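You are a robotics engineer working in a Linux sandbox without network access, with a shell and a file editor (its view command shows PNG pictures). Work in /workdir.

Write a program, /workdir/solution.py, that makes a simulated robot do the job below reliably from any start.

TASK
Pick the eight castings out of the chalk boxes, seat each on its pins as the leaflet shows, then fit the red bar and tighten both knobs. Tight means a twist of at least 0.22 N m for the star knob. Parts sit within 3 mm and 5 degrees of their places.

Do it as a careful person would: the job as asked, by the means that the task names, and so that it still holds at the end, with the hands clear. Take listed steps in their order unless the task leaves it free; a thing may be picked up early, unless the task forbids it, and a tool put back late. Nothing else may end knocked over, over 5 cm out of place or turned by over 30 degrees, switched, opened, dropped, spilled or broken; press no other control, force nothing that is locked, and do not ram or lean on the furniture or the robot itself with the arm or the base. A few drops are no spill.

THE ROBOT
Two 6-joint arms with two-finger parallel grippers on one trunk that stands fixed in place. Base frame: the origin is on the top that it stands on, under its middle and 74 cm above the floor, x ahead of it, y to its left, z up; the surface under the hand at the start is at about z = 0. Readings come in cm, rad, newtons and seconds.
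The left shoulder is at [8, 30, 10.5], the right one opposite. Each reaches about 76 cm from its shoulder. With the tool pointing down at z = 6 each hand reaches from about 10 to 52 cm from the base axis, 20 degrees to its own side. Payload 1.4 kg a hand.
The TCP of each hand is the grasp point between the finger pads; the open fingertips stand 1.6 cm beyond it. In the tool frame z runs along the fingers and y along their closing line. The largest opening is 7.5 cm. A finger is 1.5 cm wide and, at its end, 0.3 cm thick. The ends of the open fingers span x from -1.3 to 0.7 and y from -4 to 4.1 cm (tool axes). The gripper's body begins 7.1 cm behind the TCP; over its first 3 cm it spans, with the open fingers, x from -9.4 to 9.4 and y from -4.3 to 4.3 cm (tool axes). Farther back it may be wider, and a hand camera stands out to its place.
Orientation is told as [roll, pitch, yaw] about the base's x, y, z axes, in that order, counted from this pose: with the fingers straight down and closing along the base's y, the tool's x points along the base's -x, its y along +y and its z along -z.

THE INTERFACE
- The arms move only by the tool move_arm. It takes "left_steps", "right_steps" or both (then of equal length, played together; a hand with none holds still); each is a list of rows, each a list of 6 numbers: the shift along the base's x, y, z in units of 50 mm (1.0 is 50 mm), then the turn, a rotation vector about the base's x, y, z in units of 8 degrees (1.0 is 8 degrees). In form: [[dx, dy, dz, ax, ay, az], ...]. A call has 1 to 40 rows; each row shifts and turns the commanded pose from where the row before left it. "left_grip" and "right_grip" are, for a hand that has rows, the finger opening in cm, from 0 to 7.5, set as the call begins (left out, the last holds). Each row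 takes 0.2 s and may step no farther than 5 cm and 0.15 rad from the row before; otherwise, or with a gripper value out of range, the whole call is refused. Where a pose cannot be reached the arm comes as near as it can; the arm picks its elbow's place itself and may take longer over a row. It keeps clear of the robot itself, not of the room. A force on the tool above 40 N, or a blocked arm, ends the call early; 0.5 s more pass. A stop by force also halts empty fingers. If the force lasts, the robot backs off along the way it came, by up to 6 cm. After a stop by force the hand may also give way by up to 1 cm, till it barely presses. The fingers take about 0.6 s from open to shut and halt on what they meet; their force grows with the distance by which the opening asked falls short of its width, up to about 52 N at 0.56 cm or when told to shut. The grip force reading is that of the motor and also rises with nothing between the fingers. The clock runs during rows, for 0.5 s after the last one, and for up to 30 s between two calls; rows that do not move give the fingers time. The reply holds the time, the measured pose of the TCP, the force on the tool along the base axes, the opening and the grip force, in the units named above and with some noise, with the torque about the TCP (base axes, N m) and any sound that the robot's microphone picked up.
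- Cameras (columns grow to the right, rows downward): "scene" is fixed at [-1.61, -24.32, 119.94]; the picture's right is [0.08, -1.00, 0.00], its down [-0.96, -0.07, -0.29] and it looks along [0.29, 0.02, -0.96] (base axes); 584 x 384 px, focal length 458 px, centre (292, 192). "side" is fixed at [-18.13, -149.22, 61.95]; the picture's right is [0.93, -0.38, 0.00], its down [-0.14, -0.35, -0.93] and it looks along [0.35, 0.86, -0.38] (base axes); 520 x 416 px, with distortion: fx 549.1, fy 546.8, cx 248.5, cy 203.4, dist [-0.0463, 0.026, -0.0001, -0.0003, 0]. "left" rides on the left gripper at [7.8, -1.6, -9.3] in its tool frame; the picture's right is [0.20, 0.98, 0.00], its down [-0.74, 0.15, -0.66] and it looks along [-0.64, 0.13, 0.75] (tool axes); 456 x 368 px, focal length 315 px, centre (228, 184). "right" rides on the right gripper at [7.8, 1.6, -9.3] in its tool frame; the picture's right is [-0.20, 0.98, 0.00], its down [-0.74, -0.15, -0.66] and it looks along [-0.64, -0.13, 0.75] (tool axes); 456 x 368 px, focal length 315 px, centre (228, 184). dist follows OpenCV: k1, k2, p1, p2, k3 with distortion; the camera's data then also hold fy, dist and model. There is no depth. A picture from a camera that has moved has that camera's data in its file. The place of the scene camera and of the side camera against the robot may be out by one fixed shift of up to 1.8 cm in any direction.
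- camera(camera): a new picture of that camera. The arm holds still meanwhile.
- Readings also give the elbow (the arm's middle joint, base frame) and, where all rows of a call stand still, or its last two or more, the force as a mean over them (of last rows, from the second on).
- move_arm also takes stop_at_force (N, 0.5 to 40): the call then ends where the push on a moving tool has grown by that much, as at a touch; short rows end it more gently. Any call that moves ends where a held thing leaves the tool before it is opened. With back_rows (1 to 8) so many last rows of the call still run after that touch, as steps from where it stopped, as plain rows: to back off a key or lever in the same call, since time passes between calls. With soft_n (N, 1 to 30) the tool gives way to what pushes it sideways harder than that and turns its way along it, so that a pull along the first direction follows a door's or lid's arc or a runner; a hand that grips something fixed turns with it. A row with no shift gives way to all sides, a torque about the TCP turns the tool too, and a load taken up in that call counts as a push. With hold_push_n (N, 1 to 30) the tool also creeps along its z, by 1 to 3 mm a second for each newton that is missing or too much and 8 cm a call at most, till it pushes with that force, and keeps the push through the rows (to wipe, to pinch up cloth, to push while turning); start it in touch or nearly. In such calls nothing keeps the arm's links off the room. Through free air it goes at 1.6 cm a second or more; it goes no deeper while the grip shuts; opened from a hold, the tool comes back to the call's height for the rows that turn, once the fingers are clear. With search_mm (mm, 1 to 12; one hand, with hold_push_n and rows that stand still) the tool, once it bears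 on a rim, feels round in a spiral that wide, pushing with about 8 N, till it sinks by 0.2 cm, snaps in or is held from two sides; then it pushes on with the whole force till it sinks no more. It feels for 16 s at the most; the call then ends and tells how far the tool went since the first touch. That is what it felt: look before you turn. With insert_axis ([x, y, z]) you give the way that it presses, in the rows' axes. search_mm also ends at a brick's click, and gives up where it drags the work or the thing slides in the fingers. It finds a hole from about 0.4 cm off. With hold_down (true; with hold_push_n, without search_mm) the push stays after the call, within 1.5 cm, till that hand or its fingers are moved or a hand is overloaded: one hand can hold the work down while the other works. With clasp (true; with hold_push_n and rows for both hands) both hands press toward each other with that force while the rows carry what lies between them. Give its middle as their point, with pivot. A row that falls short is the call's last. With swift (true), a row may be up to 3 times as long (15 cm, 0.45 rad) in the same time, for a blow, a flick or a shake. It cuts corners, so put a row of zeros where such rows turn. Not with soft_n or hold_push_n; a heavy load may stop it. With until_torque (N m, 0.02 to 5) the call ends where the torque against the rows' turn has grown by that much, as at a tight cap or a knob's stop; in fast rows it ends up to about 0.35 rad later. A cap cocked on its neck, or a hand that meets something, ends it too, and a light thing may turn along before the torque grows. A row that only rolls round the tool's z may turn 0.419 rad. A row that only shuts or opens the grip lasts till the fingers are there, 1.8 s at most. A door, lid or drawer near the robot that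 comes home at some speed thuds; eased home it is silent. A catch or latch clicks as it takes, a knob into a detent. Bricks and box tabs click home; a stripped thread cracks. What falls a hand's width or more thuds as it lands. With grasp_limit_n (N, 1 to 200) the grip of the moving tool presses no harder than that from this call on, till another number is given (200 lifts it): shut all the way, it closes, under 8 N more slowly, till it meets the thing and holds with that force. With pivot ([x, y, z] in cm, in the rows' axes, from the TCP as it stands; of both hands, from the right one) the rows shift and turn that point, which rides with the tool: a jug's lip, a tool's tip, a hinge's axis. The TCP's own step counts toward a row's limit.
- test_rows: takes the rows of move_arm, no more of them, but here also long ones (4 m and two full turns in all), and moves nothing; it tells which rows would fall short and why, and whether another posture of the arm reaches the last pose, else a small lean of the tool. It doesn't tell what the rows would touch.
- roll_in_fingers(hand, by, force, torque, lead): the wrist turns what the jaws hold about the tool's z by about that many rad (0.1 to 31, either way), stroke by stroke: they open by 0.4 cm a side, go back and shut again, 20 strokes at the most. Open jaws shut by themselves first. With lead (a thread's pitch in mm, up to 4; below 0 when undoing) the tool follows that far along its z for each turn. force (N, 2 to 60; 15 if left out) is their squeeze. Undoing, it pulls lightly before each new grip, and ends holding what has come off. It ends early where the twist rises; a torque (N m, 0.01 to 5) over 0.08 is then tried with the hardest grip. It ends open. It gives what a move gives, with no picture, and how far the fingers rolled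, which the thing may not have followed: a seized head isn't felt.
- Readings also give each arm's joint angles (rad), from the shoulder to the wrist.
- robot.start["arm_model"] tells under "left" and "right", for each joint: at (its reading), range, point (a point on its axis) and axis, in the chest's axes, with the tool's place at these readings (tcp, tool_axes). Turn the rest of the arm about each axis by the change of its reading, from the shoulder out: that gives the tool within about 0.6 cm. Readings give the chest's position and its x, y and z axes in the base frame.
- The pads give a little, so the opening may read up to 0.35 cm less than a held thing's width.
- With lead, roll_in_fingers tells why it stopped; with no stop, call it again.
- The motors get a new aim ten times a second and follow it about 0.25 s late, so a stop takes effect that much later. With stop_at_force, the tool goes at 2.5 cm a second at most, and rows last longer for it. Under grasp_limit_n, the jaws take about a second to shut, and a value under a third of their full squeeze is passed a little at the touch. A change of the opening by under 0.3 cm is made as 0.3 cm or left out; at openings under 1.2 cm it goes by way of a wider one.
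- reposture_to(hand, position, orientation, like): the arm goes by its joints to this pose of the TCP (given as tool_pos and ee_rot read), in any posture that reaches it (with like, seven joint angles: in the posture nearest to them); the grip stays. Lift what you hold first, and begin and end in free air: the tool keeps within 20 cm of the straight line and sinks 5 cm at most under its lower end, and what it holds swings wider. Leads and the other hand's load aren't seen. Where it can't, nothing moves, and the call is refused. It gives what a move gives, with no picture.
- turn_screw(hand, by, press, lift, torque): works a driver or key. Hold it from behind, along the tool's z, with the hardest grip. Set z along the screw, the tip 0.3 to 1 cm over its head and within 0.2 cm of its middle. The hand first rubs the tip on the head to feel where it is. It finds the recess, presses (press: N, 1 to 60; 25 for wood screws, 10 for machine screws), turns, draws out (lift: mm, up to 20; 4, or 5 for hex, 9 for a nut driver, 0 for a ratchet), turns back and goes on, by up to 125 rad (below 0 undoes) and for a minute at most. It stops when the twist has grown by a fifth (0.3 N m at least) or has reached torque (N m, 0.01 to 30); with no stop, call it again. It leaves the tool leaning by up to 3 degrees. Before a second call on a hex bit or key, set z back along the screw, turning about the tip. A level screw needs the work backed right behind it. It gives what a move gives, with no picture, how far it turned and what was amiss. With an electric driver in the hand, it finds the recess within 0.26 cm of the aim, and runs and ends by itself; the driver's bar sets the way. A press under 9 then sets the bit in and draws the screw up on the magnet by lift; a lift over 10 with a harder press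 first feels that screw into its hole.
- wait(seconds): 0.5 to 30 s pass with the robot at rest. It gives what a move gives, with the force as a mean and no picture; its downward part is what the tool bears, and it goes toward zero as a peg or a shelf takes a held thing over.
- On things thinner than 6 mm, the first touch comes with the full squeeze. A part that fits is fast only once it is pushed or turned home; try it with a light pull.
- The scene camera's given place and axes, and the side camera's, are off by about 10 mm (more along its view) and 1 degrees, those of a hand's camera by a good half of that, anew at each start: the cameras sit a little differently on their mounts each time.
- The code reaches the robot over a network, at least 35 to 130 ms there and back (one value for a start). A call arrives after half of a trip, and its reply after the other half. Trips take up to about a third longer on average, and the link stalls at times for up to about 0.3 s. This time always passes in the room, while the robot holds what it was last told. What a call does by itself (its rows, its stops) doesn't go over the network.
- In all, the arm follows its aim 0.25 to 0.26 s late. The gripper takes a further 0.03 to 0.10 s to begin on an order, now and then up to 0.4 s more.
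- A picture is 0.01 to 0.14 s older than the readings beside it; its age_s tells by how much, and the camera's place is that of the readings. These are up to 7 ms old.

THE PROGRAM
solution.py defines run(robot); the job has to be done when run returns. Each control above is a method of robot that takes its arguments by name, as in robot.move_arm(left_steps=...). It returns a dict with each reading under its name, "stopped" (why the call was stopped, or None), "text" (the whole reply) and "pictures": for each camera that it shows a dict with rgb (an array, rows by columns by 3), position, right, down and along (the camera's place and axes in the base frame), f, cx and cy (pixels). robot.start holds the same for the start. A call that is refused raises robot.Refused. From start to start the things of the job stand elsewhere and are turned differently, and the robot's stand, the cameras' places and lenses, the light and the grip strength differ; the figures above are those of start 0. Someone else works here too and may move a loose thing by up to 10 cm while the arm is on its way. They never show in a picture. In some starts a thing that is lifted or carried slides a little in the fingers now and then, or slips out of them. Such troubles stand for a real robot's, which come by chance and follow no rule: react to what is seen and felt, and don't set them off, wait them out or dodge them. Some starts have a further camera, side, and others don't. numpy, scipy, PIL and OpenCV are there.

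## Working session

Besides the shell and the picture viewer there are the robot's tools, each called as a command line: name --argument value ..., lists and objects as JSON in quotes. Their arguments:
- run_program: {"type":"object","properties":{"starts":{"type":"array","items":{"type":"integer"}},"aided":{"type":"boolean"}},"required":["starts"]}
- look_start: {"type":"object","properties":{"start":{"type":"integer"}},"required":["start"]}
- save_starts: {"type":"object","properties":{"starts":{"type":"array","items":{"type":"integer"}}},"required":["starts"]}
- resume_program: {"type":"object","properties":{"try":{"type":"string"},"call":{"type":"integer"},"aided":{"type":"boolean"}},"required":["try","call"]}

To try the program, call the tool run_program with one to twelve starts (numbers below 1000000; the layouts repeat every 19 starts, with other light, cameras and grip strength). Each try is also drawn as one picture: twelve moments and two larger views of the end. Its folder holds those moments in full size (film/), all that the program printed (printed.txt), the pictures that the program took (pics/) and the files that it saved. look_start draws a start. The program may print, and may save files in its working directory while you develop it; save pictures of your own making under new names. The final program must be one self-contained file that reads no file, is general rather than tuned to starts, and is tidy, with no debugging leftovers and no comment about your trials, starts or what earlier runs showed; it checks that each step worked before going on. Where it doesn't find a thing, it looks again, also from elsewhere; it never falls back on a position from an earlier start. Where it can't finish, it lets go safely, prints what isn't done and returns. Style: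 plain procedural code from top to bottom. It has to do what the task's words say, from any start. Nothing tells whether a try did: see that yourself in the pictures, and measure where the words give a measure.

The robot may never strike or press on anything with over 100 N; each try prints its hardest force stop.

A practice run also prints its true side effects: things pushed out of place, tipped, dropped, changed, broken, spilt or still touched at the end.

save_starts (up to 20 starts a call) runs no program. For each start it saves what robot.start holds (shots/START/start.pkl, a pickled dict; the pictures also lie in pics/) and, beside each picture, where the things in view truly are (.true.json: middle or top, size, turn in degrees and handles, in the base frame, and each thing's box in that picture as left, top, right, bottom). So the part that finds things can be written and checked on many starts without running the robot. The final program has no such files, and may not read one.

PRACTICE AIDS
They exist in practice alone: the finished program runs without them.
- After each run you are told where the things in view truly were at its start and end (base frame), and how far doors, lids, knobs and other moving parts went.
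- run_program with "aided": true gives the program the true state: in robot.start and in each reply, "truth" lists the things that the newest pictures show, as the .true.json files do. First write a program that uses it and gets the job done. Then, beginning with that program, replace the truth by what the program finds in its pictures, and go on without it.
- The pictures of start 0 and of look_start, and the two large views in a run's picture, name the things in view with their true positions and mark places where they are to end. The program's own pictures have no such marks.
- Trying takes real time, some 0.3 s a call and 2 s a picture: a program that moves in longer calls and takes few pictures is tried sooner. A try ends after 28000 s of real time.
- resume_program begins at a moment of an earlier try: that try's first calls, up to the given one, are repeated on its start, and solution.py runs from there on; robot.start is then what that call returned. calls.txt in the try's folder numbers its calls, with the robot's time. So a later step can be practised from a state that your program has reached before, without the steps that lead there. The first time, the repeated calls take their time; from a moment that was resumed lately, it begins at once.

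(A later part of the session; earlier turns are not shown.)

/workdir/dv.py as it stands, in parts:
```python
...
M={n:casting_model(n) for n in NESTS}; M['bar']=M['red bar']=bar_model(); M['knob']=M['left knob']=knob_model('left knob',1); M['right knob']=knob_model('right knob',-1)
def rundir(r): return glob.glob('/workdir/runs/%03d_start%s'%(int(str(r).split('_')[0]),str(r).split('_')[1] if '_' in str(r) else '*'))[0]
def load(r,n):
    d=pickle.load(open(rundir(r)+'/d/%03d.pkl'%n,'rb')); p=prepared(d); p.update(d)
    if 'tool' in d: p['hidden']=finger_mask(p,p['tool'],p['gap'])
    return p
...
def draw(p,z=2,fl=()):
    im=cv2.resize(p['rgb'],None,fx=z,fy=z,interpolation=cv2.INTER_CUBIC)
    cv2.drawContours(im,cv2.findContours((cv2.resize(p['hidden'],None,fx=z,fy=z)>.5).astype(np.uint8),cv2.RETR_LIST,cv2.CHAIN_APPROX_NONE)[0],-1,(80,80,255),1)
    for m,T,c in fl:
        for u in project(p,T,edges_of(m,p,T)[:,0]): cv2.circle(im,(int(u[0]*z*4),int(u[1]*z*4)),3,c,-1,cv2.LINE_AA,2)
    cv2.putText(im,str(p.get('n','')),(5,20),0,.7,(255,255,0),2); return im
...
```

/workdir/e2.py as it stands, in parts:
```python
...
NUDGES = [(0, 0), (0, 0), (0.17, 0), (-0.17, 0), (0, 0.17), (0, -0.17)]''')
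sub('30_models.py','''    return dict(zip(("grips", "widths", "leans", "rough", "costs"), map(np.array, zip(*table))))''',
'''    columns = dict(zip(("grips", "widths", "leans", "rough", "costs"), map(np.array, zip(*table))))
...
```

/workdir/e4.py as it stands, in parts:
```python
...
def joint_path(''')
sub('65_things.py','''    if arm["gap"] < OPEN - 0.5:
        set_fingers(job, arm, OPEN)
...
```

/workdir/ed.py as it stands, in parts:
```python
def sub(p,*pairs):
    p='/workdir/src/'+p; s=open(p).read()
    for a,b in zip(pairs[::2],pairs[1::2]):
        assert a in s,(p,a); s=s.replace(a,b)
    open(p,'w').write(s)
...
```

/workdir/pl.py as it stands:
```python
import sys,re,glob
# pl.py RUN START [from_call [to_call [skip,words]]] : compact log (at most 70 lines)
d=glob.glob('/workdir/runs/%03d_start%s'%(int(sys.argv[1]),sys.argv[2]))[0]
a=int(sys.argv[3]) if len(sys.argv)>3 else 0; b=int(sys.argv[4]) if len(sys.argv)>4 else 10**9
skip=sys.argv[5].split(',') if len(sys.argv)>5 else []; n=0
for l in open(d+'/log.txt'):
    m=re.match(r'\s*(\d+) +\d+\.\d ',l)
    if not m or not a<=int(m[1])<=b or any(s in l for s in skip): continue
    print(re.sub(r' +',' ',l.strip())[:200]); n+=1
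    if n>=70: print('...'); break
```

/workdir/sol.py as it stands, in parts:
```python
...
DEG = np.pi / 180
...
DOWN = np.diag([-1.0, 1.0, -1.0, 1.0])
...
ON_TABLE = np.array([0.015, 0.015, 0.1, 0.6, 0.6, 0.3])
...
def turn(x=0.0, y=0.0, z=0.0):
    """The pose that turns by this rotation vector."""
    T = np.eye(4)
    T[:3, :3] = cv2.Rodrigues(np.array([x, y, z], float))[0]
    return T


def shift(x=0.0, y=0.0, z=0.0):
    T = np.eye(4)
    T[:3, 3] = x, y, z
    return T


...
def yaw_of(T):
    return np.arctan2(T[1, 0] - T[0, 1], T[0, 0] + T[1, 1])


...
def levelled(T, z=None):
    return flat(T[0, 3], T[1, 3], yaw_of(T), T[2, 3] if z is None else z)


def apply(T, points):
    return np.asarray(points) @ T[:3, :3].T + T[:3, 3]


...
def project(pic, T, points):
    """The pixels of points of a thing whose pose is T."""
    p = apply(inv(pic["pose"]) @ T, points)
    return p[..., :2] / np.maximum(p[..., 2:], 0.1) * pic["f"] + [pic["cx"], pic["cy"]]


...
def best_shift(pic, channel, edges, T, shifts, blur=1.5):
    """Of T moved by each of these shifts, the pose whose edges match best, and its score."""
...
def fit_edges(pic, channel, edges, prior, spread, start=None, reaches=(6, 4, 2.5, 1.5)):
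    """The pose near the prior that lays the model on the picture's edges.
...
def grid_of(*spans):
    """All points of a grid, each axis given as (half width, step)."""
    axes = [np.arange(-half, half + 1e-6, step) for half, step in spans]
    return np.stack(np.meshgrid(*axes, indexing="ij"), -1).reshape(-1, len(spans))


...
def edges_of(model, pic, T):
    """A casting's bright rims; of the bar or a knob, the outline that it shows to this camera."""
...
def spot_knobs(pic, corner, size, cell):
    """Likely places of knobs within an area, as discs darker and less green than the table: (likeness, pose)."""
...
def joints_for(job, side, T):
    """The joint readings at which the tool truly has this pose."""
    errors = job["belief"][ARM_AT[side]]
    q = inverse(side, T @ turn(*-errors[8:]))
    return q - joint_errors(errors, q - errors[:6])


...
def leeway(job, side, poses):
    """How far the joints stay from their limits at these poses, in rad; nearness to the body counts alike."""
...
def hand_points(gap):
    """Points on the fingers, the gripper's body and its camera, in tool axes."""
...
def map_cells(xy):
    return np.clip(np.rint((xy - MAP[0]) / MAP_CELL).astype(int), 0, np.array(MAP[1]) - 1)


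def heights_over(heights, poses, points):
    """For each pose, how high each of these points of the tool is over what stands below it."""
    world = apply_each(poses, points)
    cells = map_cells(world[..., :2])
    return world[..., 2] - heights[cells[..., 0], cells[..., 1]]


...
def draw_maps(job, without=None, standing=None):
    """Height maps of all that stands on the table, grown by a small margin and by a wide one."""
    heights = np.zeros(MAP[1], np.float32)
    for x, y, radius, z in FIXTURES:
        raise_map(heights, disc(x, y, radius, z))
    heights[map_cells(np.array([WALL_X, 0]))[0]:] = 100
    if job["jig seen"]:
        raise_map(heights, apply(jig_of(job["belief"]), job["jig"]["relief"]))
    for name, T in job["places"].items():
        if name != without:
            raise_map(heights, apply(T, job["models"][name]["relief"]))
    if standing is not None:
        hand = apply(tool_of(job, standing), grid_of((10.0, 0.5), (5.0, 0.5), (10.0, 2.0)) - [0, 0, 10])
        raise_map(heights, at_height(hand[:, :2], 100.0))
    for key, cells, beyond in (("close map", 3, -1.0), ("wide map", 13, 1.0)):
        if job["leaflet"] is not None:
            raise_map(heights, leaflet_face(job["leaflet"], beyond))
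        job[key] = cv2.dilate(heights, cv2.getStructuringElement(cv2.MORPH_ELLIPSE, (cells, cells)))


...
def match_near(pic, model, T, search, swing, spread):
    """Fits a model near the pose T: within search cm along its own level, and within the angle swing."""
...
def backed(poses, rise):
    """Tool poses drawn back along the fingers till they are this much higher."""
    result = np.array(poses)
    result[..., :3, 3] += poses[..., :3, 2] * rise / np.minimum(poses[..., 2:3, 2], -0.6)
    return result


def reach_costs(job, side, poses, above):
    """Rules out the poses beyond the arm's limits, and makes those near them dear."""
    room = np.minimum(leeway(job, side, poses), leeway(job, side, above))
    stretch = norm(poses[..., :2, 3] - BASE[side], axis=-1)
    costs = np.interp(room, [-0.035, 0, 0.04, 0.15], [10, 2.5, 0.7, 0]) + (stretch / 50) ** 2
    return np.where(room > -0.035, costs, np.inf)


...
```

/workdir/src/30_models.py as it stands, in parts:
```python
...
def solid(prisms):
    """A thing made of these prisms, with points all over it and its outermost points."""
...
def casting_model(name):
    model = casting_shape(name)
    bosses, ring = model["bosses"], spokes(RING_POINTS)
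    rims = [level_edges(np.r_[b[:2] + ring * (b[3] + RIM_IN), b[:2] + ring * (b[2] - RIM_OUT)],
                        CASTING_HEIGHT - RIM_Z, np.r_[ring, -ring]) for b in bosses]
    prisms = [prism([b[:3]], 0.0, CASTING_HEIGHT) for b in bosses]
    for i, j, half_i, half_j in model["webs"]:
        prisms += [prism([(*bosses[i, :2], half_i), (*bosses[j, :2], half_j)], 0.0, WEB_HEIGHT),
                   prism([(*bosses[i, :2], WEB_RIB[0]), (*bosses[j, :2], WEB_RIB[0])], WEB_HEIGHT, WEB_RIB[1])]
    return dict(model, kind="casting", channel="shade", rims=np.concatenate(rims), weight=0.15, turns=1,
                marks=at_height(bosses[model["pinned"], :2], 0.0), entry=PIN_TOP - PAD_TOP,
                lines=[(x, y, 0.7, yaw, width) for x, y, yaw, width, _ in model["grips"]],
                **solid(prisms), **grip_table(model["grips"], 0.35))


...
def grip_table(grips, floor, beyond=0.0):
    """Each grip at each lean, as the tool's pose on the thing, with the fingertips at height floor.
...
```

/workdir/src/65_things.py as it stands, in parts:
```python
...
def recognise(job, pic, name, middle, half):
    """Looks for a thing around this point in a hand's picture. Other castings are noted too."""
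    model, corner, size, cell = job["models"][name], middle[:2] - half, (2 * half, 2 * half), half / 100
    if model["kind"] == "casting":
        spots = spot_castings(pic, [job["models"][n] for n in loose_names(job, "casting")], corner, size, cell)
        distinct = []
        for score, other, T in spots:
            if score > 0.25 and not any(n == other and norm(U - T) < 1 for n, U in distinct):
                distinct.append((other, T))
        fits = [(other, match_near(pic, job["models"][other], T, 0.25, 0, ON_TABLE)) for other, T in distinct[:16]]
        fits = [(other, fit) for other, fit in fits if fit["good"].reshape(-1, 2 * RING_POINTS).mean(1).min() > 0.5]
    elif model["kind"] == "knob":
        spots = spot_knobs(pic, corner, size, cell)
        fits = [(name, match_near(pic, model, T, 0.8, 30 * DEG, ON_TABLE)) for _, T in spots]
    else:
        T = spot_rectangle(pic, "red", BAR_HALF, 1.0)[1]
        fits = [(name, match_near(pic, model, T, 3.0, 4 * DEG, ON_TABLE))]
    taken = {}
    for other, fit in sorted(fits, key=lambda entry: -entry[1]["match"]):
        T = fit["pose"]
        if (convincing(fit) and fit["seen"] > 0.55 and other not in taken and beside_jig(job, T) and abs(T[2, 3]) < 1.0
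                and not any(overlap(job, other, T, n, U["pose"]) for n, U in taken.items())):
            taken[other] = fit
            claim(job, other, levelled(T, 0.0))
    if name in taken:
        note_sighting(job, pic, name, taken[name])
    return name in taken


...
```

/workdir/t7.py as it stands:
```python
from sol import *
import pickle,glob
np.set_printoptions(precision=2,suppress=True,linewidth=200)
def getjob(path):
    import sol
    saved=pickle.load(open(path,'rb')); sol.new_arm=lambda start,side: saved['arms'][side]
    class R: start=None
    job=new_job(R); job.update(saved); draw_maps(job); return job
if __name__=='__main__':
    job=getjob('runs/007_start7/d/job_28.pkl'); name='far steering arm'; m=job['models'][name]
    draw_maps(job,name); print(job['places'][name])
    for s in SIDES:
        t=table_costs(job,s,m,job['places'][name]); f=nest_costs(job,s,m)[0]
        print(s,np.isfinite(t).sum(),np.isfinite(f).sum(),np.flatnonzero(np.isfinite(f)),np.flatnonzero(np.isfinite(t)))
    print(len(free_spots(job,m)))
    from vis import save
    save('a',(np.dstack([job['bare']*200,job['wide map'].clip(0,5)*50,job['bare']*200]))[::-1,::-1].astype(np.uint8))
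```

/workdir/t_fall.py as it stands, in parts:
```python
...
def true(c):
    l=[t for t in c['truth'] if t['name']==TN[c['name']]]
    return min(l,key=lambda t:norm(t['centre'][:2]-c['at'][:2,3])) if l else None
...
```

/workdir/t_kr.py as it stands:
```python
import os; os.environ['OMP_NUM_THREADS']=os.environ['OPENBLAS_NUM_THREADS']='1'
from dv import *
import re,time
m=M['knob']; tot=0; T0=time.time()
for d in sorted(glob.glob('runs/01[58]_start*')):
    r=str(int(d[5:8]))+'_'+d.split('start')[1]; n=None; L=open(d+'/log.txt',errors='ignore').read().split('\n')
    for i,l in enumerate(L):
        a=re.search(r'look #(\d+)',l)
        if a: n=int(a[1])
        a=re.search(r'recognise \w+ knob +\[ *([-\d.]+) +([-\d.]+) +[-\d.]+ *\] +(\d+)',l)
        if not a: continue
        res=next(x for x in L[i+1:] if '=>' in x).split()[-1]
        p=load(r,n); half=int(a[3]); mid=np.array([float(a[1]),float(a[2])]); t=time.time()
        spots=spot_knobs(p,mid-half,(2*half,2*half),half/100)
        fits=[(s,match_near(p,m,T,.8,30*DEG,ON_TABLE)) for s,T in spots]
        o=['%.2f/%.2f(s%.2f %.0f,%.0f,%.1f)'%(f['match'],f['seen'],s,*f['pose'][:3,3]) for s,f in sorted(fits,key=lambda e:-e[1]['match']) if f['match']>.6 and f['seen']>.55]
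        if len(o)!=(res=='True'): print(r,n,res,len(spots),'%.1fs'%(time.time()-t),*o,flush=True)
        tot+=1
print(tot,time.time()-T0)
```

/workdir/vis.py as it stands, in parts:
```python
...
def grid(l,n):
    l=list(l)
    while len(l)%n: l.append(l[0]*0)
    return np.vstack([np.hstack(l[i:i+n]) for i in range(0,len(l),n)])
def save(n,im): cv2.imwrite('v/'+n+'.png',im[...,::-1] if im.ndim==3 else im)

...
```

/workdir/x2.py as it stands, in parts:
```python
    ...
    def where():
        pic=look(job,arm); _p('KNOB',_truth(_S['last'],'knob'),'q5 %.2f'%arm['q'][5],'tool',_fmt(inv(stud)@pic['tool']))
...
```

```bash
cd /workdir && grep -a "recognise" runs/018_start233/log.txt | grep -a knob | head -3 | cat -A | cut -c1-150
```

```text
 317  608.0   recognise   left knob [ 60.6 -32.2   1.5] 12$
 319  610.6   recognise   left knob [ 60.6 -32.2   1.5] 17$
 333  653.9   recognise   left knob [13.2 40.6  1.5] 12$
```

```bash
cd /workdir && sed -i 's/recognise \\w+ knob/recognise +\\w+ knob/' t_kr.py; timeout 570 python t_kr.py | cut -c1-200 | head -70
```

```text
15_211 93 True 3 0.1s 0.83/1.00(s0.97 18,1,0.1) 0.62/1.00(s0.09 31,-11,-0.1)
15_211 96 False 7 0.3s 0.74/1.00(s1.00 18,1,-0.1)
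15_212 117 False 2 0.1s 0.66/1.00(s0.91 47,-6,0.2)
15_214 98 False 1 0.1s 0.97/1.00(s0.23 12,40,0.6)
15_214 131 True 2 0.1s 0.91/1.00(s1.02 13,41,0.0) 0.61/1.00(s0.16 18,32,-0.0)
15_218 108 False 4 0.2s 0.60/1.00(s0.11 77,-32,0.1)
15_218 138 False 4 0.2s 0.62/1.00(s0.12 77,-32,0.1)
15_218 186 False 4 0.2s 0.63/1.00(s0.11 78,-32,0.1)
15_225 110 False 2 0.1s 0.70/1.00(s1.05 34,42,-0.0)
18_233 95 False 1 0.1s 0.97/1.00(s0.20 12,40,0.5)
18_233 132 False 1 0.1s 0.98/1.00(s0.21 12,40,0.5)
18_233 158 False 3 0.1s 0.63/1.00(s0.55 18,32,-0.1) 0.63/1.00(s0.45 13,41,0.2)
18_233 162 False 1 0.1s 0.62/1.00(s1.00 55,70,-0.1)
18_233 176 False 1 0.1s 0.98/1.00(s0.20 12,40,0.6)
18_233 202 True 3 0.1s 0.88/1.00(s0.47 13,41,0.0) 0.62/1.00(s0.61 18,32,-0.1)
18_246 98 True 2 0.1s
276 25.48254632949829
```

```bash
cd /workdir && cat > t_kr2.py <<'EOF'
from dv import *
m=M['knob']; ims=[]
for r,n,xy in (('15_211',96,(18,1)),('15_212',117,(47,-6)),('15_225',110,(34,42)),('18_246',98,None)):
    p=load(r,n)
    if xy is None:
        import re
        L=open(rundir(r)+'/log.txt').read(); a=re.search(r'look #%d .*\n.*recognise +\w+ knob +\[ *([-\d.]+) +([-\d.]+).*\n(.*\n.*\n.*)'%n,L); xy=float(a[1]),float(a[2]); print(a[0])
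    mid=np.array(xy,float); spots=spot_knobs(p,mid-12,(24,24),.12)
    f=max([match_near(p,m,T,.8,30*DEG,ON_TABLE) for s,T in spots],key=lambda f:f['match']); print(r,n,f['match'],[(round(float(s),2),T[:2,3]) for s,T in spots])
    im=draw(p,3,[(m,f['pose'],(0,255,0))]); u=project(p,np.eye(4),np.array([[*xy,1.5]]))[0]*3
    im=np.pad(im,((300,300),(300,300),(0,0))); ims.append(im[int(u[1])+100:int(u[1])+500,int(u[0])+100:int(u[0])+500])
save('a',grid(ims,4))
EOF
python t_kr2.py | cut -c1-250
```

```text
15_211 96 0.7272727272727273 [(1.01, array([17.76,  2.44])), (0.23, array([ 22.32, -10.28])), (0.14, array([19.68, -4.04])), (0.1, array([23.52, -3.8 ]))]
15_212 117 0.9396551724137931 [(0.91, array([47.12, -5.52])), (0.5, array([58.52, -5.76]))]
15_225 110 0.7 [(1.04, array([34.48, 42.84])), (0.6, array([26.44, 36.36]))]
look #98 <23.34 -37.30 9.38 yaw -134.2 tilt 0.5>
 419  928.1   recognise   right knob [ 21.91 -38.8    1.53] 12
 419  928.1     match right knob 0.83 seen 1.00 d [  0.06   0.12 -18.52] [-1.26 -0.69  0.17]
 419  928.1     match right knob 0.38 seen 1.00 d [ 0.02  0.04 11.24] [-1.54  0.7  -0.09]
 419  928.1   => True
18_246 98 0.46296296296296297 [(1.02, array([ 23.59, -38.32])), (0.8, array([ 10.27, -29.8 ]))]
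```

View /workdir/v/a.png

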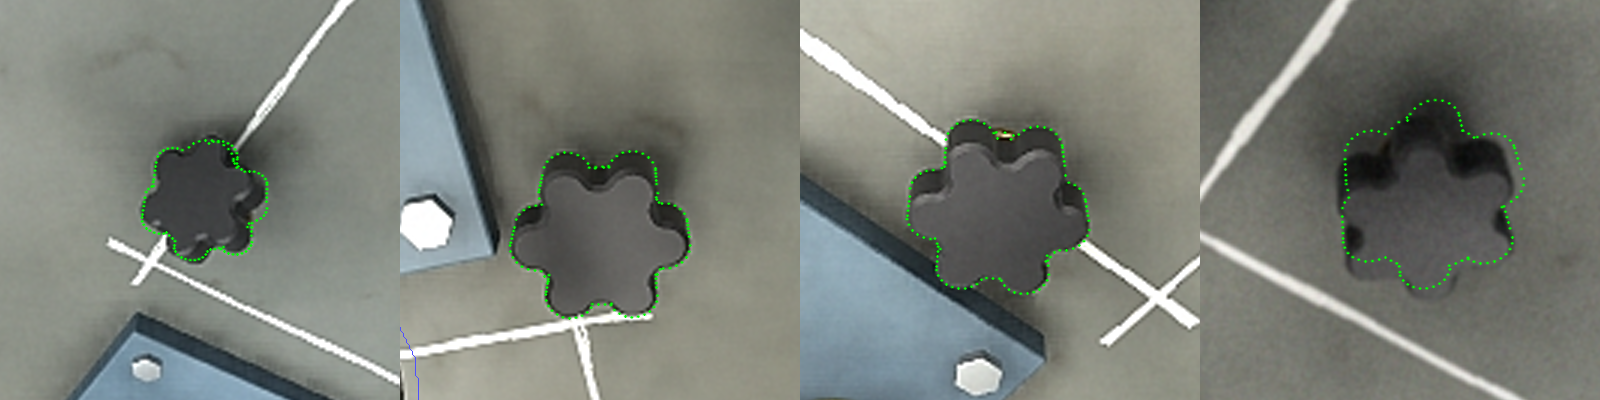

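```bash
cd /workdir && cat src/20_edges.py | sed -n 40,115p
```

```text
    rows, columns = pic["hidden"].shape
    inside = ((pixels > 2) & (pixels < [columns - 2, rows - 2])).all(-1)
    return inside & (sample(pic["hidden"], pixels) < 0.5)


def edge_points(points, along, brighter):
    """Edge model: each point with a step along its edge and a step toward the brighter side."""
    return np.stack([points, points + 0.02 * along, points + 0.02 * brighter], 1)


def level_edges(xy, z, brighter):
    return edge_points(at_height(xy, z), at_height(brighter[:, ::-1] * [-1, 1], 0.0), at_height(brighter, 0.0))


def edge_pixels(pic, T, edges):
    uv = project(pic, T, edges)
    normal = (uv[:, 1] - uv[:, 0])[:, ::-1] * [-1, 1]
    normal *= (np.sign((normal * (uv[:, 2] - uv[:, 0])).sum(1)) / (norm(normal, axis=1) + 1e-9))[:, None]
    return uv[:, 0], normal


def best_shift(pic, channel, edges, T, shifts, blur=1.5):
    """Of T moved by each of these shifts, the pose whose edges match best, and its score."""
    image = cv2.GaussianBlur(pic[channel], (0, 0), blur)
    normal = edge_pixels(pic, T, edges)[1] * blur
    uv = project(pic, T, edges[:, 0] + shifts[:, None])
    slope = sample(image, uv + normal) - sample(image, uv - normal)
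    score = (np.tanh(slope / 0.12) * in_sight(pic, uv)).mean(1)
    return T @ shift(*shifts[score.argmax()]), score.max()


def linearised(function, v):
    value = function(v)
    return value, np.stack([(function(v + 1e-3 * d) - value) / 1e-3 for d in np.eye(len(v))], 1)


def solve(residuals, v, steps, soft):
    """Gauss-Newton steps on robustly weighted pixel errors and a unit prior: result and covariance."""
    for _ in range(steps):
        r, jacobian = linearised(residuals, v)
        weighted = jacobian.T / (1 + (r / soft) ** 2) * PIXEL_WEIGHT
        covariance = inv(weighted @ jacobian + np.eye(len(v)))
        v = v - covariance @ (weighted @ r + v)
    return v, covariance


def fit_edges(pic, channel, edges, prior, spread, start=None, reaches=(6, 4, 2.5, 1.5)):
    """The pose near the prior that lays the model on the picture's edges.

    spread is the prior's uncertainty as a twist. The result also has the pose's covariance, the
    share of the model that is in sight, and the share of that which lies on edges.
    """
    v = np.zeros(6) if start is None else untwist(inv(prior) @ start) / spread
    for reach in reaches:
        uv, normal = edge_pixels(pic, prior @ twist(v * spread), edges)
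        steps = np.arange(-reach - 1, reach + 1.1, 0.25)
        profile = sample(pic[channel], uv[:, None] + steps[:, None] * normal[:, None])
        slope, steps = profile[:, 8:] - profile[:, :-8], steps[4:-4]
        pick = (slope * np.exp(-0.5 * (steps / reach) ** 2)).argmax(1)
        seen = in_sight(pic, uv)
        good = seen & (slope[np.arange(len(uv)), pick] > 0.06) & (abs(steps[pick]) < reach)
        goal = ((uv + steps[pick, None] * normal) * normal).sum(1)

        def errors(v):
            return ((project(pic, prior @ twist(v * spread), edges[:, 0]) * normal).sum(1) - goal)[good]

        v, covariance = solve(errors, v, 3, reach / 3)
    good[good] = abs(errors(v)) < 1.0
    return dict(pose=prior @ twist(v * spread), covariance=covariance * np.outer(spread, spread),
                good=good, seen=seen.mean(), match=good.sum() / max(seen.sum(), 25))


def grid_of(*spans):
    """All points of a grid, each axis given as (half width, step)."""
    axes = [np.arange(-half, half + 1e-6, step) for half, step in spans]
    return np.stack(np.meshgrid(*axes, indexing="ij"), -1).reshape(-1, len(spans))
```

```bash
cd /workdir && cat > t_kr3.py <<'EOF'
import os; os.environ['OMP_NUM_THREADS']=os.environ['OPENBLAS_NUM_THREADS']='1'
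from dv import *
import re,time
m=M['knob']
def near2(pic, model, T, search, swing, spread, top=3, stride=2, blur=1.5, enough=.85, reach=((6, 4), (2.5, 1.5))):
    step = max(0.12, search / 12)
    shifts = grid_of((search, step), (search, step), (0.7 * (search > 1), 0.7))
    angle = step / norm(model["hull"][:, :2], axis=1).max()
    poses = [T @ turn(z=k * angle) for k in range(-int(swing / angle), int(swing / angle) + 1, stride)] + [T]
    tried = [best_shift(pic, model["channel"], edges_of(model, pic, pose)[::2], pose, shifts,blur) for pose in poses]
    fits=[]
    for pose,_ in sorted(tried,key=lambda e:-e[1])[:top]:
        for reaches in reach:
            prior = T @ levelled(inv(T) @ pose, 0.0)
            fit = fit_edges(pic, model["channel"], edges_of(model, pic, pose), prior, spread, pose, reaches)
            pose = fit["pose"]
        fits.append(fit)
        if fit['match']>enough: break
    return max(fits,key=lambda f:f['match'])
V={'old':lambda p,T:near2(p,m,T,.8,30*DEG,ON_TABLE,1),'top3':lambda p,T:near2(p,m,T,.8,30*DEG,ON_TABLE,3),
   's1.0':lambda p,T:near2(p,m,T,1.0,30*DEG,ON_TABLE,1),'s1.4':lambda p,T:near2(p,m,T,1.44,30*DEG,ON_TABLE,1),
   'twice':lambda p,T:near2(p,m,levelled(near2(p,m,T,.8,30*DEG,ON_TABLE,1)['pose'],0.),.8,30*DEG,ON_TABLE,1),
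   'short':lambda p,T:near2(p,m,T,1.0,30*DEG,ON_TABLE,1,reach=((4,3),(2.5,1.5))),
   's1.4t3':lambda p,T:near2(p,m,T,1.44,30*DEG,ON_TABLE,3)}
R={k:[] for k in V}; ids=[]; rng=np.random.default_rng(0)
for d in sorted(glob.glob('runs/01[358]_start*')):
    r=str(int(d[5:8]))+'_'+d.split('start')[1]; n=None; L=open(d+'/log.txt',errors='ignore').read().split('\n')
    for i,l in enumerate(L):
        a=re.search(r'look #(\d+)',l)
        if a: n=int(a[1])
        a=re.search(r'recognise +\w+ knob +\[ *([-\d.]+) +([-\d.]+) +[-\d.]+ *\] +(\d+)',l)
        if not a: continue
        p=load(r,n); half=int(a[3]); mid=np.array([float(a[1]),float(a[2])])
        for s,T in spot_knobs(p,mid-half,(2*half,2*half),half/100)[:3]:
            T=shift(*rng.normal(0,.08,2))@T
            for k in V:
                f=V[k](p,T); R[k].append(f['match']*(f['seen']>.55))
            ids.append((r,n,round(float(s),2),T[:2,3]))
A=np.array([R[k] for k in V]); true=A.max(0)>.78
print(true.sum(),(~true).sum())
for k,a in zip(V,A): print(k,'true<.75:',(a[true]<.75).sum(),'<.85:',(a[true]<.85).sum(),'mean %.3f'%a[true].mean(),'false top',np.sort(a[~true])[-4:])
for j in np.flatnonzero((A.max(0)>.66)&(A.min(0)<.76)): print(ids[j],A[:,j])
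EOF
timeout 570 python t_kr3.py | cut -c1-200 | head -50
```

```text
112 301
old true<.75: 17 <.85: 22 mean 0.854 false top [0.65 0.65 0.69 0.74]
top3 true<.75: 14 <.85: 19 mean 0.866 false top [0.67 0.68 0.7  0.74]
s1.0 true<.75: 13 <.85: 20 mean 0.874 false top [0.64 0.67 0.69 0.73]
s1.4 true<.75: 1 <.85: 7 mean 0.934 false top [0.67 0.7  0.73 0.76]
twice true<.75: 8 <.85: 16 mean 0.897 false top [0.64 0.68 0.7  0.74]
short true<.75: 14 <.85: 20 mean 0.868 false top [0.65 0.66 0.69 0.74]
s1.4t3 true<.75: 1 <.85: 6 mean 0.934 false top [0.67 0.7  0.73 0.76]
('13_101', 236, 0.71, array([ 40.2 , -31.55])) [0.28 0.28 0.31 0.93 0.4  0.27 0.93]
('13_103', 168, 0.81, array([23.55, 11.92])) [0.28 0.28 0.29 0.92 0.26 0.27 0.92]
('13_103', 189, 0.77, array([ 42.18, -34.47])) [0.3  0.3  0.28 0.91 0.91 0.28 0.91]
('13_44', 109, 0.26, array([ 43.23, -45.16])) [0.   0.   0.91 0.   0.91 0.   0.  ]
('13_46', 101, 0.9, array([ 42.27, -34.65])) [0.24 0.25 0.28 0.91 0.27 0.29 0.91]
('13_46', 116, 0.79, array([24.55, 10.46])) [0.19 0.19 0.14 0.98 0.96 0.12 0.98]
('15_209', 99, 1.0, array([ 60.45, -57.62])) [0.29 0.29 0.28 0.98 0.29 0.27 0.98]
('15_210', 120, 0.93, array([ 45.41, -67.67])) [0.54 0.54 0.94 0.94 0.93 0.97 0.94]
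('15_211', 93, 0.09, array([30.54, -9.72])) [0.62 0.66 0.61 0.63 0.62 0.61 0.64]
('15_211', 96, 1.0, array([17.8 ,  2.46])) [0.74 0.74 0.73 0.73 0.74 0.74 0.73]
('15_212', 117, 0.91, array([47.19, -5.41])) [0.48 0.94 0.94 0.94 0.93 0.93 0.94]
('15_214', 115, 0.62, array([16.03, -4.99])) [0.29 0.29 0.3  0.76 0.29 0.28 0.76]
('15_214', 116, 0.73, array([16.2 , -4.94])) [0.48 0.48 0.43 0.9  0.89 0.43 0.9 ]
('15_218', 92, 0.9, array([57.88, 51.79])) [0.35 0.37 0.37 0.94 0.34 0.38 0.94]
('15_218', 96, 0.89, array([58.19, 51.25])) [0.37 0.37 0.35 0.94 0.34 0.38 0.94]
('15_218', 108, 0.11, array([ 77.51, -32.05])) [0.62 0.68 0.61 0.61 0.64 0.62 0.66]
('15_218', 128, 1.16, array([27.42, -8.08])) [0.51 0.62 0.55 1.   0.98 0.55 1.  ]
('15_218', 138, 0.12, array([ 77.4 , -32.13])) [0.65 0.65 0.64 0.67 0.64 0.65 0.67]
('15_218', 186, 0.11, array([ 77.78, -31.86])) [0.65 0.67 0.67 0.66 0.68 0.66 0.66]
('15_224', 146, 0.94, array([ 37.83, -46.36])) [0.25 0.26 0.39 0.89 0.23 0.42 0.89]
('15_225', 110, 1.05, array([34.49, 42.98])) [0.69 0.7  0.69 0.7  0.7  0.69 0.7 ]
('18_233', 158, 0.45, array([13.26, 39.47])) [0.64 0.87 0.63 0.91 0.88 0.65 0.91]
('18_233', 163, 0.23, array([65.19, 67.84])) [0.54 0.62 0.55 0.43 0.62 0.55 0.66]
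('18_237', 96, 0.89, array([58.02, 51.48])) [0.27 0.31 0.31 0.92 0.33 0.3  0.92]
('18_246', 98, 1.02, array([ 23.55, -38.39])) [0.44 0.85 0.85 0.86 0.83 0.86 0.86]
```

```bash
cd /workdir && cat t_wb.py | head -50; python t_wb.py wishbone | cut -c1-200 | head -50
```

```text
import glob,re,sys,collections
import numpy as np
rows=[]
for d in sorted(glob.glob('runs/01[2-9]_start*')+glob.glob('runs/02*_start*')):
    try: L=open(d+'/log.txt').read().split('\n')
    except FileNotFoundError: continue
    for i,l in enumerate(L):
        m=re.search(r' take +(left|right) (.*?) <(\S+) (\S+) (\S+) yaw (\S+) tilt (\S+)> (\S+)',l)
        if not m or 'set_upright' in ' '.join(L[i-7:i]): continue
        nxt=L[i+1:i+22]; g=[re.search(r'fingers 0.0 gap (\S+)',x) for x in nxt]; g=[float(x[1]) for x in g if x]
        h=[x for x in nxt if ' hold ' in x]; sh=None
        if h:
            v=re.findall(r'\[([^\]]*)\]',h[0]); sh=(h[0].split('hold')[1].split()[0],np.array(v[0].split(),float),np.array(v[1].split(),float))
        rows.append((d[5:],m[2],float(m[3]),float(m[4]),float(m[6]),float(m[7]),float(m[8]),g[-1] if g else None,sh))
key=sys.argv[1]
if key=='bad':
    print(len(rows))
    for r in rows:
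        if r[7] is None or abs(r[7]-r[6])>.8: print(r[:8])
else:
    G=collections.defaultdict(list)
    for r in rows:
        if key in r[1]: G[(round(abs(r[4])/5)*5,round(r[5]),r[6])].append(r)
    for k in sorted(G): print(k,' '.join('%.1f%s'%(r[7] or -1,'' if not r[8] else '?' if r[8][0]=='False' else '/%.1f'%np.linalg.norm(r[8][2])) for r in G[k])[:200])
(0, 8, 3.9) 3.5/0.2 3.5/1.1 3.5/0.1 3.6 3.4/1.1 3.6/0.1 3.6/0.1 3.2/1.2 3.6/0.0 3.6/0.1 3.6/0.1 3.5/0.1 3.5/0.2 3.7/0.2 3.6/0.1
(0, 24, 3.9) 3.5/0.1
(0, 38, 3.9) -1.0 -1.0 -1.0
(15, 32, 2.3) 2.1/0.4 2.1/0.6
(30, 32, 2.4) 2.1?
(180, 0, 3.9) 3.7/0.0 3.8/0.1 3.7 3.7/0.2 3.6 3.7/0.1 3.7/0.5 3.7/0.1 3.6/0.1 3.7/0.1 -1.0 3.6/0.1
(180, 8, 3.9) 3.6/0.1 3.7/0.1 3.8 3.6/0.1 3.8/0.1 3.7/0.2 3.8/0.1 3.7/0.1 3.7 3.7 3.8 3.7 3.7/0.1 3.7 3.7 3.7/0.0 3.7/0.3 3.7/0.0 3.7/0.1 3.7/0.2 3.7/0.1 3.8/0.0 3.6 3.7/0.1 3.7/0.2 3.7/0.1 3.7/0.0 3.
(180, 16, 3.9) 3.7/0.2 3.7/0.2 3.6/0.1 3.7/0.1 3.7/0.1 3.6/0.4 3.7/0.2 3.8/0.1 3.6 3.6/0.1 3.6/0.0 3.7/0.1 3.7/0.2 3.9/0.1 3.7/0.3 3.6/0.1 3.6/0.1 3.6/0.2 3.5/0.1
(180, 24, 3.9) 3.6/0.0 4.0/0.2 3.7/0.1 3.8/0.2 3.7/0.1 3.6/0.1 3.9/0.3
```

```bash
cd /workdir && python t_wb.py bad | cut -c1-200 | head -50; for k in steering hub link caliper knob; do echo $k; python t_wb.py $k | awk -F'[(,)]' '$3>=24' | cut -c1-130 | head -24; done
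```

```text
851
('012_start27', 'wishbone', -1.1, 0.0, 0.0, 38.0, 3.9, 0.0)
('012_start31', 'left knob', -0.7, 0.0, 0.0, 38.0, 3.44, 0.0)
('013_start102', 'far hub carrier', 2.33, 0.65, -30.0, 90.0, 2.0, None)
('013_start103', 'drop link', -0.21, 0.0, 0.0, 16.0, 1.65, 0.0)
('013_start103', 'wishbone', -1.1, 0.0, 0.0, 38.0, 3.9, 0.0)
('013_start105', 'far caliper bracket', -0.8, -0.68, 0.0, 0.0, 4.5, 0.0)
('014_start105', 'red bar', 0.0, 0.0, 180.0, 0.0, 1.2, 0.0)
('014_start105', 'left knob', -0.28, 0.49, -60.0, 24.0, 3.44, None)
('014_start106', 'drop link', -0.02, 0.0, 0.0, 8.0, 1.65, 0.0)
('014_start106', 'far caliper bracket', -1.02, -0.68, 0.0, 8.0, 4.5, 0.0)
('014_start106', 'near steering arm', 1.73, -0.34, 152.0, 8.0, 1.7, 0.0)
('014_start106', 'right knob', -0.21, -0.36, 60.0, 16.0, 3.44, None)
('015_start210', 'drop link', -0.02, 0.0, 0.0, 8.0, 1.65, 0.0)
('015_start218', 'left knob', -0.63, 0.36, -30.0, 44.0, 3.8, 0.0)
('015_start221', 'red bar', -0.22, 0.0, 0.0, 8.0, 1.2, 0.0)
('015_start226', 'near steering arm', 1.17, -0.04, 152.0, 16.0, 1.7, 0.0)
('015_start226', 'left knob', 0.0, 0.0, -60.0, 0.0, 3.44, 0.0)
('018_start230', 'drop link', -0.02, 0.0, 0.0, 8.0, 1.65, 0.0)
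('018_start230', 'drop link', -0.36, 0.0, 0.0, 24.0, 1.65, 0.0)
('018_start230', 'near steering arm', -0.5, 0.75, 166.0, 0.0, 2.3, 0.0)
('018_start230', 'red bar', -0.22, 0.0, 0.0, 8.0, 1.2, 0.0)
('018_start230', 'red bar', -0.22, 0.0, 0.0, 8.0, 1.2, 0.0)
('018_start236', 'wishbone', -1.1, 0.0, 0.0, 38.0, 3.9, 0.0)
('018_start237', 'wishbone', -0.4, 0.0, 180.0, 0.0, 3.9, 0.0)
('018_start239', 'drop link', -0.02, 0.0, 0.0, 8.0, 1.65, None)
('018_start239', 'far caliper bracket', -0.58, -0.68, 180.0, 8.0, 4.5, None)
('018_start239', 'far caliper bracket', -0.58, -0.68, 180.0, 8.0, 4.5, None)
('018_start239', 'near caliper bracket', -1.02, 0.68, 0.0, 8.0, 4.5, 0.0)
('018_start239', 'right knob', -0.13, -0.23, 60.0, 16.0, 3.44, None)
('018_start242', 'far hub carrier', -0.02, 0.95, -45.0, 8.0, 4.2, 0.0)
steering
(15, 24, 2.3) 2.1/0.2 2.1/0.2 2.1/0.1 2.1/0.2 2.1/0.2
(15, 32, 2.3) 2.1/0.3
(30, 24, 1.7) 1.6/0.2
(130, 32, 2.4) 2.3/0.3
(150, 24, 1.7) 1.6/0.2 1.5/0.1 1.5/0.2 1.5/0.1 1.6/0.1
hub
(5, 24, 4.2) 4.1/0.2 4.1/0.1 4.1/0.1 4.1/0.1
(15, 24, 4.2) 4.1/0.2
(25, 24, 4.2) 4.1/0.1 4.1/0.3 4.1/0.2 4.1/0.1
(30, 90, 2.0) -1.0
(135, 38, 4.2) 4.1/0.3 4.1/0.3 4.1/0.4
link
(0, 24, 1.65) 1.5/0.3 1.5/0.2 1.5/0.1 -1.0 1.5/0.2
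(0, 32, 1.65) 1.5/0.1 1.5 1.5 1.5/0.3 1.5/0.3
caliper
(0, 24, 4.5) 4.4/0.1 4.4/0.1 4.4/0.1 4.4/0.3 4.4/0.2
(30, 90, 2.0) 1.7
(180, 24, 4.5) 4.4/0.1 4.4/0.4
(180, 32, 4.5) 4.4/0.1 4.4/0.1
knob
(0, 24, 3.44) 3.4/0.2 3.4/0.1 3.4/0.1 3.4/0.0
(0, 32, 3.44) 3.3/0.4
(0, 38, 3.44) -1.0 3.3/0.9
(15, 44, 3.8) 3.6/0.2
(30, 44, 3.8) 3.7/0.9 3.6? 3.2/0.8 -1.0 3.7
(60, 24, 3.44) -1.0 3.4/0.1 3.3/0.2
(60, 32, 3.44) 3.4/0.6 3.4/0.1
(60, 38, 3.44) 3.4/0.2 3.3/0.6
(75, 38, 3.8) 3.6/0.2
```

```bash
cd /workdir && python - <<'EOF'
from ed import *
sub('65_things.py','match_near(pic, model, T, 0.8, 30 * DEG, ON_TABLE)) for _, T in spots]','match_near(pic, model, T, 1.44, 30 * DEG, ON_TABLE)) for _, T in spots]')
sub('30_models.py','''    return dict(model, kind="casting", channel="shade", rims=np.concatenate(rims), weight=0.15, turns=1,
''','''    table = grip_table(model["grips"], 0.35)
    if name == "wishbone":
        # Fingers that lean toward the wide end of the fork squeeze it out of the jaws.
        wedged = ~table["rough"] & (table["grips"][:, 0, 0] < 0)
        table["costs"][wedged] += np.where(table["leans"][wedged] > 20 * DEG, np.inf, 0.5)
    return dict(model, kind="casting", channel="shade", rims=np.concatenate(rims), weight=0.15, turns=1,
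''','''                lines=[(x, y, 0.7, yaw, width) for x, y, yaw, width, _ in model["grips"]],
                **solid(prisms), **grip_table(model["grips"], 0.35))''','''                lines=[(x, y, 0.7, yaw, width) for x, y, yaw, width, _ in model["grips"]], **solid(prisms), **table)''')
EOF
./build.sh x4.py; python pl.py 18 243 446 470 "drive,fingers" | cut -c1-200 | head -40; cat > t_243.py <<'EOF'
from t7 import *
job=getjob('runs/018_start243/d/job_446.pkl'); print(job['leaflet'],job['belief'][:4],{n:T[:2,3] for n,T in job['places'].items() if n not in job['done']})
EOF
python t_243.py; ls runs/018_start243/d/job*
```

```text
446 944.8 look #104 <31.75 11.34 11.88 yaw -78.0 tilt 0.9>
446 944.8 jig n 531 0.93 [-0.45 0.24 0.06] [0.19 0.18 0.05]
446 944.8 match left knob 0.96 seen 1.00 d [ 0.01 0.09 -17.91] [-0.06 0.2 0.19]
446 944.8 TRUE [32.0, 10.8, 6.0] y42 t0 [62.5, -33.8, 1.4] y11 t0
446 944.8 => True
446 944.8 CHECKPOINT install right knob
446 944.8 find right knob
446 944.8 plan right knob <62.80 -33.00 0.00 yaw 0.0 tilt 0.0> None
448 950.6 reposture_to
451 955.7 look #105 <56.45 -32.21 10.13 yaw -2.9 tilt 20.6>
451 955.7 recognise right knob [ 62.8 -33. 1.5] 12
451 955.7 match right knob 0.31 seen 1.00 d [-0.18 0.18 -5.35] [ 0.38 -0.8 -0.28]
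451 955.7 match right knob 0.97 seen 1.00 d [-0.12 -0.01 12.85] [0.38 0.16 0.14]
451 955.7 => True
451 955.7 => True
451 955.7 plan right knob <63.29 -32.12 0.04 yaw 12.9 tilt 0.0> None
451 955.7 plan right knob <63.29 -32.12 0.04 yaw 12.9 tilt 0.0> None
451 955.7 CHECKPOINT install left knob
451 955.7 CHECKPOINT install right knob
451 955.7 find right knob
451 955.7 plan right knob <63.29 -32.12 0.04 yaw 12.9 tilt 0.0> None
453 958.5 look #106 <56.59 -31.78 10.14 yaw -2.4 tilt 20.1>
453 958.5 recognise right knob [ 63.29 -32.12 1.54] 12
453 958.5 match right knob 0.35 seen 1.00 d [ 0.01 0.08 -17.89] [-0.13 -0.37 0.04]
453 958.5 match right knob 0.95 seen 1.00 d [-0.23 -0.11 12.8 ] [0.49 0.1 0.09]
453 958.5 => True
453 958.5 => True
453 958.5 plan right knob <63.25 -32.02 0.02 yaw 12.9 tilt 0.0> None
453 958.5 plan right knob <63.25 -32.02 0.02 yaw 12.9 tilt 0.0> None
454 963.5 END real 1359 cpu 65
[[ 58.58 -29.33]
 [ 55.83  13.42]] [32.02 -4.48  0.03  1.35] {'right knob': array([ 62.8, -33. ])}
runs/018_start243/d/job_123.pkl
runs/018_start243/d/job_166.pkl
runs/018_start243/d/job_193.pkl
runs/018_start243/d/job_217.pkl
runs/018_start243/d/job_26.pkl
runs/018_start243/d/job_260.pkl
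runs/018_start243/d/job_306.pkl
runs/018_start243/d/job_348.pkl
runs/018_start243/d/job_446.pkl
runs/018_start243/d/job_451.pkl
runs/018_start243/d/job_59.pkl
runs/018_start243/d/job_91.pkl
```

```bash
cd /workdir && cat > t_243.py <<'EOF'
from t7 import *
import sol
sol.note_bare_table=lambda *a:None; sol.scene_picture=lambda job:None
job=getjob('runs/018_start243/d/job_451.pkl'); n='right knob'; m=job['models'][n]; place=levelled(job['places'][n],0.); print(place[:3,3])
draw_maps(job,n); poses=place@m['grips']
rc=reach_costs(job,'right',poses,backed(poses,4.)); lw=np.minimum(leeway(job,'right',poses),leeway(job,'right',backed(poses,4.)))
for g in np.flatnonzero(lw>-.08):
    for spare in (1.,):
        gap=np.ceil(4*(m['widths'][g]+spare))/4; pts=hand_points(gap); body=pts[:,2]<=-4.5
        close=heights_over(job['close map'],poses[g:g+1],pts)[0]
        print(g,int(m['leans'][g]/DEG),'yaw %.0f'%(yaw_of(poses[g]@DOWN)/DEG),'leeway %.3f'%lw[g],'grazes',(close[~body]<=.1).sum(),'body %.1f'%close[body].min(),pts[body][close[body].argmin()],joints_for(job,'right',poses[g]))
from vis import save
c=map_cells(np.array([63,-33])); im=job['close map'][c[0]-60:c[0]+60,c[1]-60:c[1]+60].clip(0,20)*12
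im=np.dstack([im]*3).astype(np.uint8); k=map_cells(apply(place,m['relief'])[:,:2])-c+60; im[k[:,0],k[:,1]]=(255,0,0)
save('b',im[::-1,::-1].repeat(4,0).repeat(4,1))
EOF
python t_243.py | cut -c1-200 | head -40; python dv.py 18_243 105 106
```

```text
[ 63.29 -32.12   0.  ]
7 32 yaw 13 leeway 0.294 grazes 10 body -9.5 [-9.4  4.3 -7.1] [-0.1   0.93  0.91  0.8   0.17  0.22]
8 38 yaw 13 leeway 0.540 grazes 10 body -6.4 [-9.4  4.3 -7.1] [-0.11  0.81  1.16  0.57  0.2   0.21]
9 44 yaw 13 leeway 0.732 grazes 7 body -3.5 [-6.37  4.98 -5.2 ] [-0.12  0.74  1.35  0.35  0.23  0.2 ]
17 32 yaw 28 leeway 0.168 grazes 7 body -6.0 [-9.4  4.3 -7.1] [-0.13  0.99  0.79  0.92  0.31  0.48]
18 38 yaw 28 leeway 0.426 grazes 7 body -3.0 [-9.4  4.3 -7.1] [-0.14  0.87  1.05  0.69  0.37  0.46]
19 44 yaw 28 leeway 0.618 grazes 5 body -0.1 [-6.37  5.23 -5.2 ] [-0.16  0.79  1.24  0.48  0.43  0.44]
158 38 yaw -47 leeway 0.200 grazes 9 body -14.9 [-4.7   5.85 -7.  ] [ 0.02  0.99  0.82  0.91 -0.47 -0.79]
159 44 yaw -47 leeway 0.404 grazes 10 body -14.1 [-3.99  4.98 -5.2 ] [ 0.04  0.9   1.02  0.72 -0.55 -0.77]
167 32 yaw -32 leeway 0.171 grazes 9 body -14.6 [-3.99  5.23 -5.2 ] [-0.02  0.99  0.79  0.92 -0.27 -0.53]
168 38 yaw -32 leeway 0.428 grazes 13 body -14.9 [-6.93  5.67 -6.1 ] [-0.01  0.87  1.05  0.69 -0.33 -0.52]
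169 44 yaw -32 leeway 0.620 grazes 14 body -13.4 [-6.93  5.67 -6.1 ] [ 0.01  0.79  1.24  0.48 -0.39 -0.49]
177 32 yaw -2 leeway 0.332 grazes 16 body -12.2 [-9.4  4.3 -7.1] [-0.07  0.91  0.95  0.76  0.02 -0.03]
178 38 yaw -2 leeway 0.576 grazes 16 body -9.8 [-6.37  5.23 -5.2 ] [-0.07  0.8   1.2   0.53  0.02 -0.03]
179 44 yaw -2 leeway 0.768 grazes 16 body -6.9 [-6.37  5.23 -5.2 ] [-0.07  0.72  1.39  0.31  0.02 -0.03]
```

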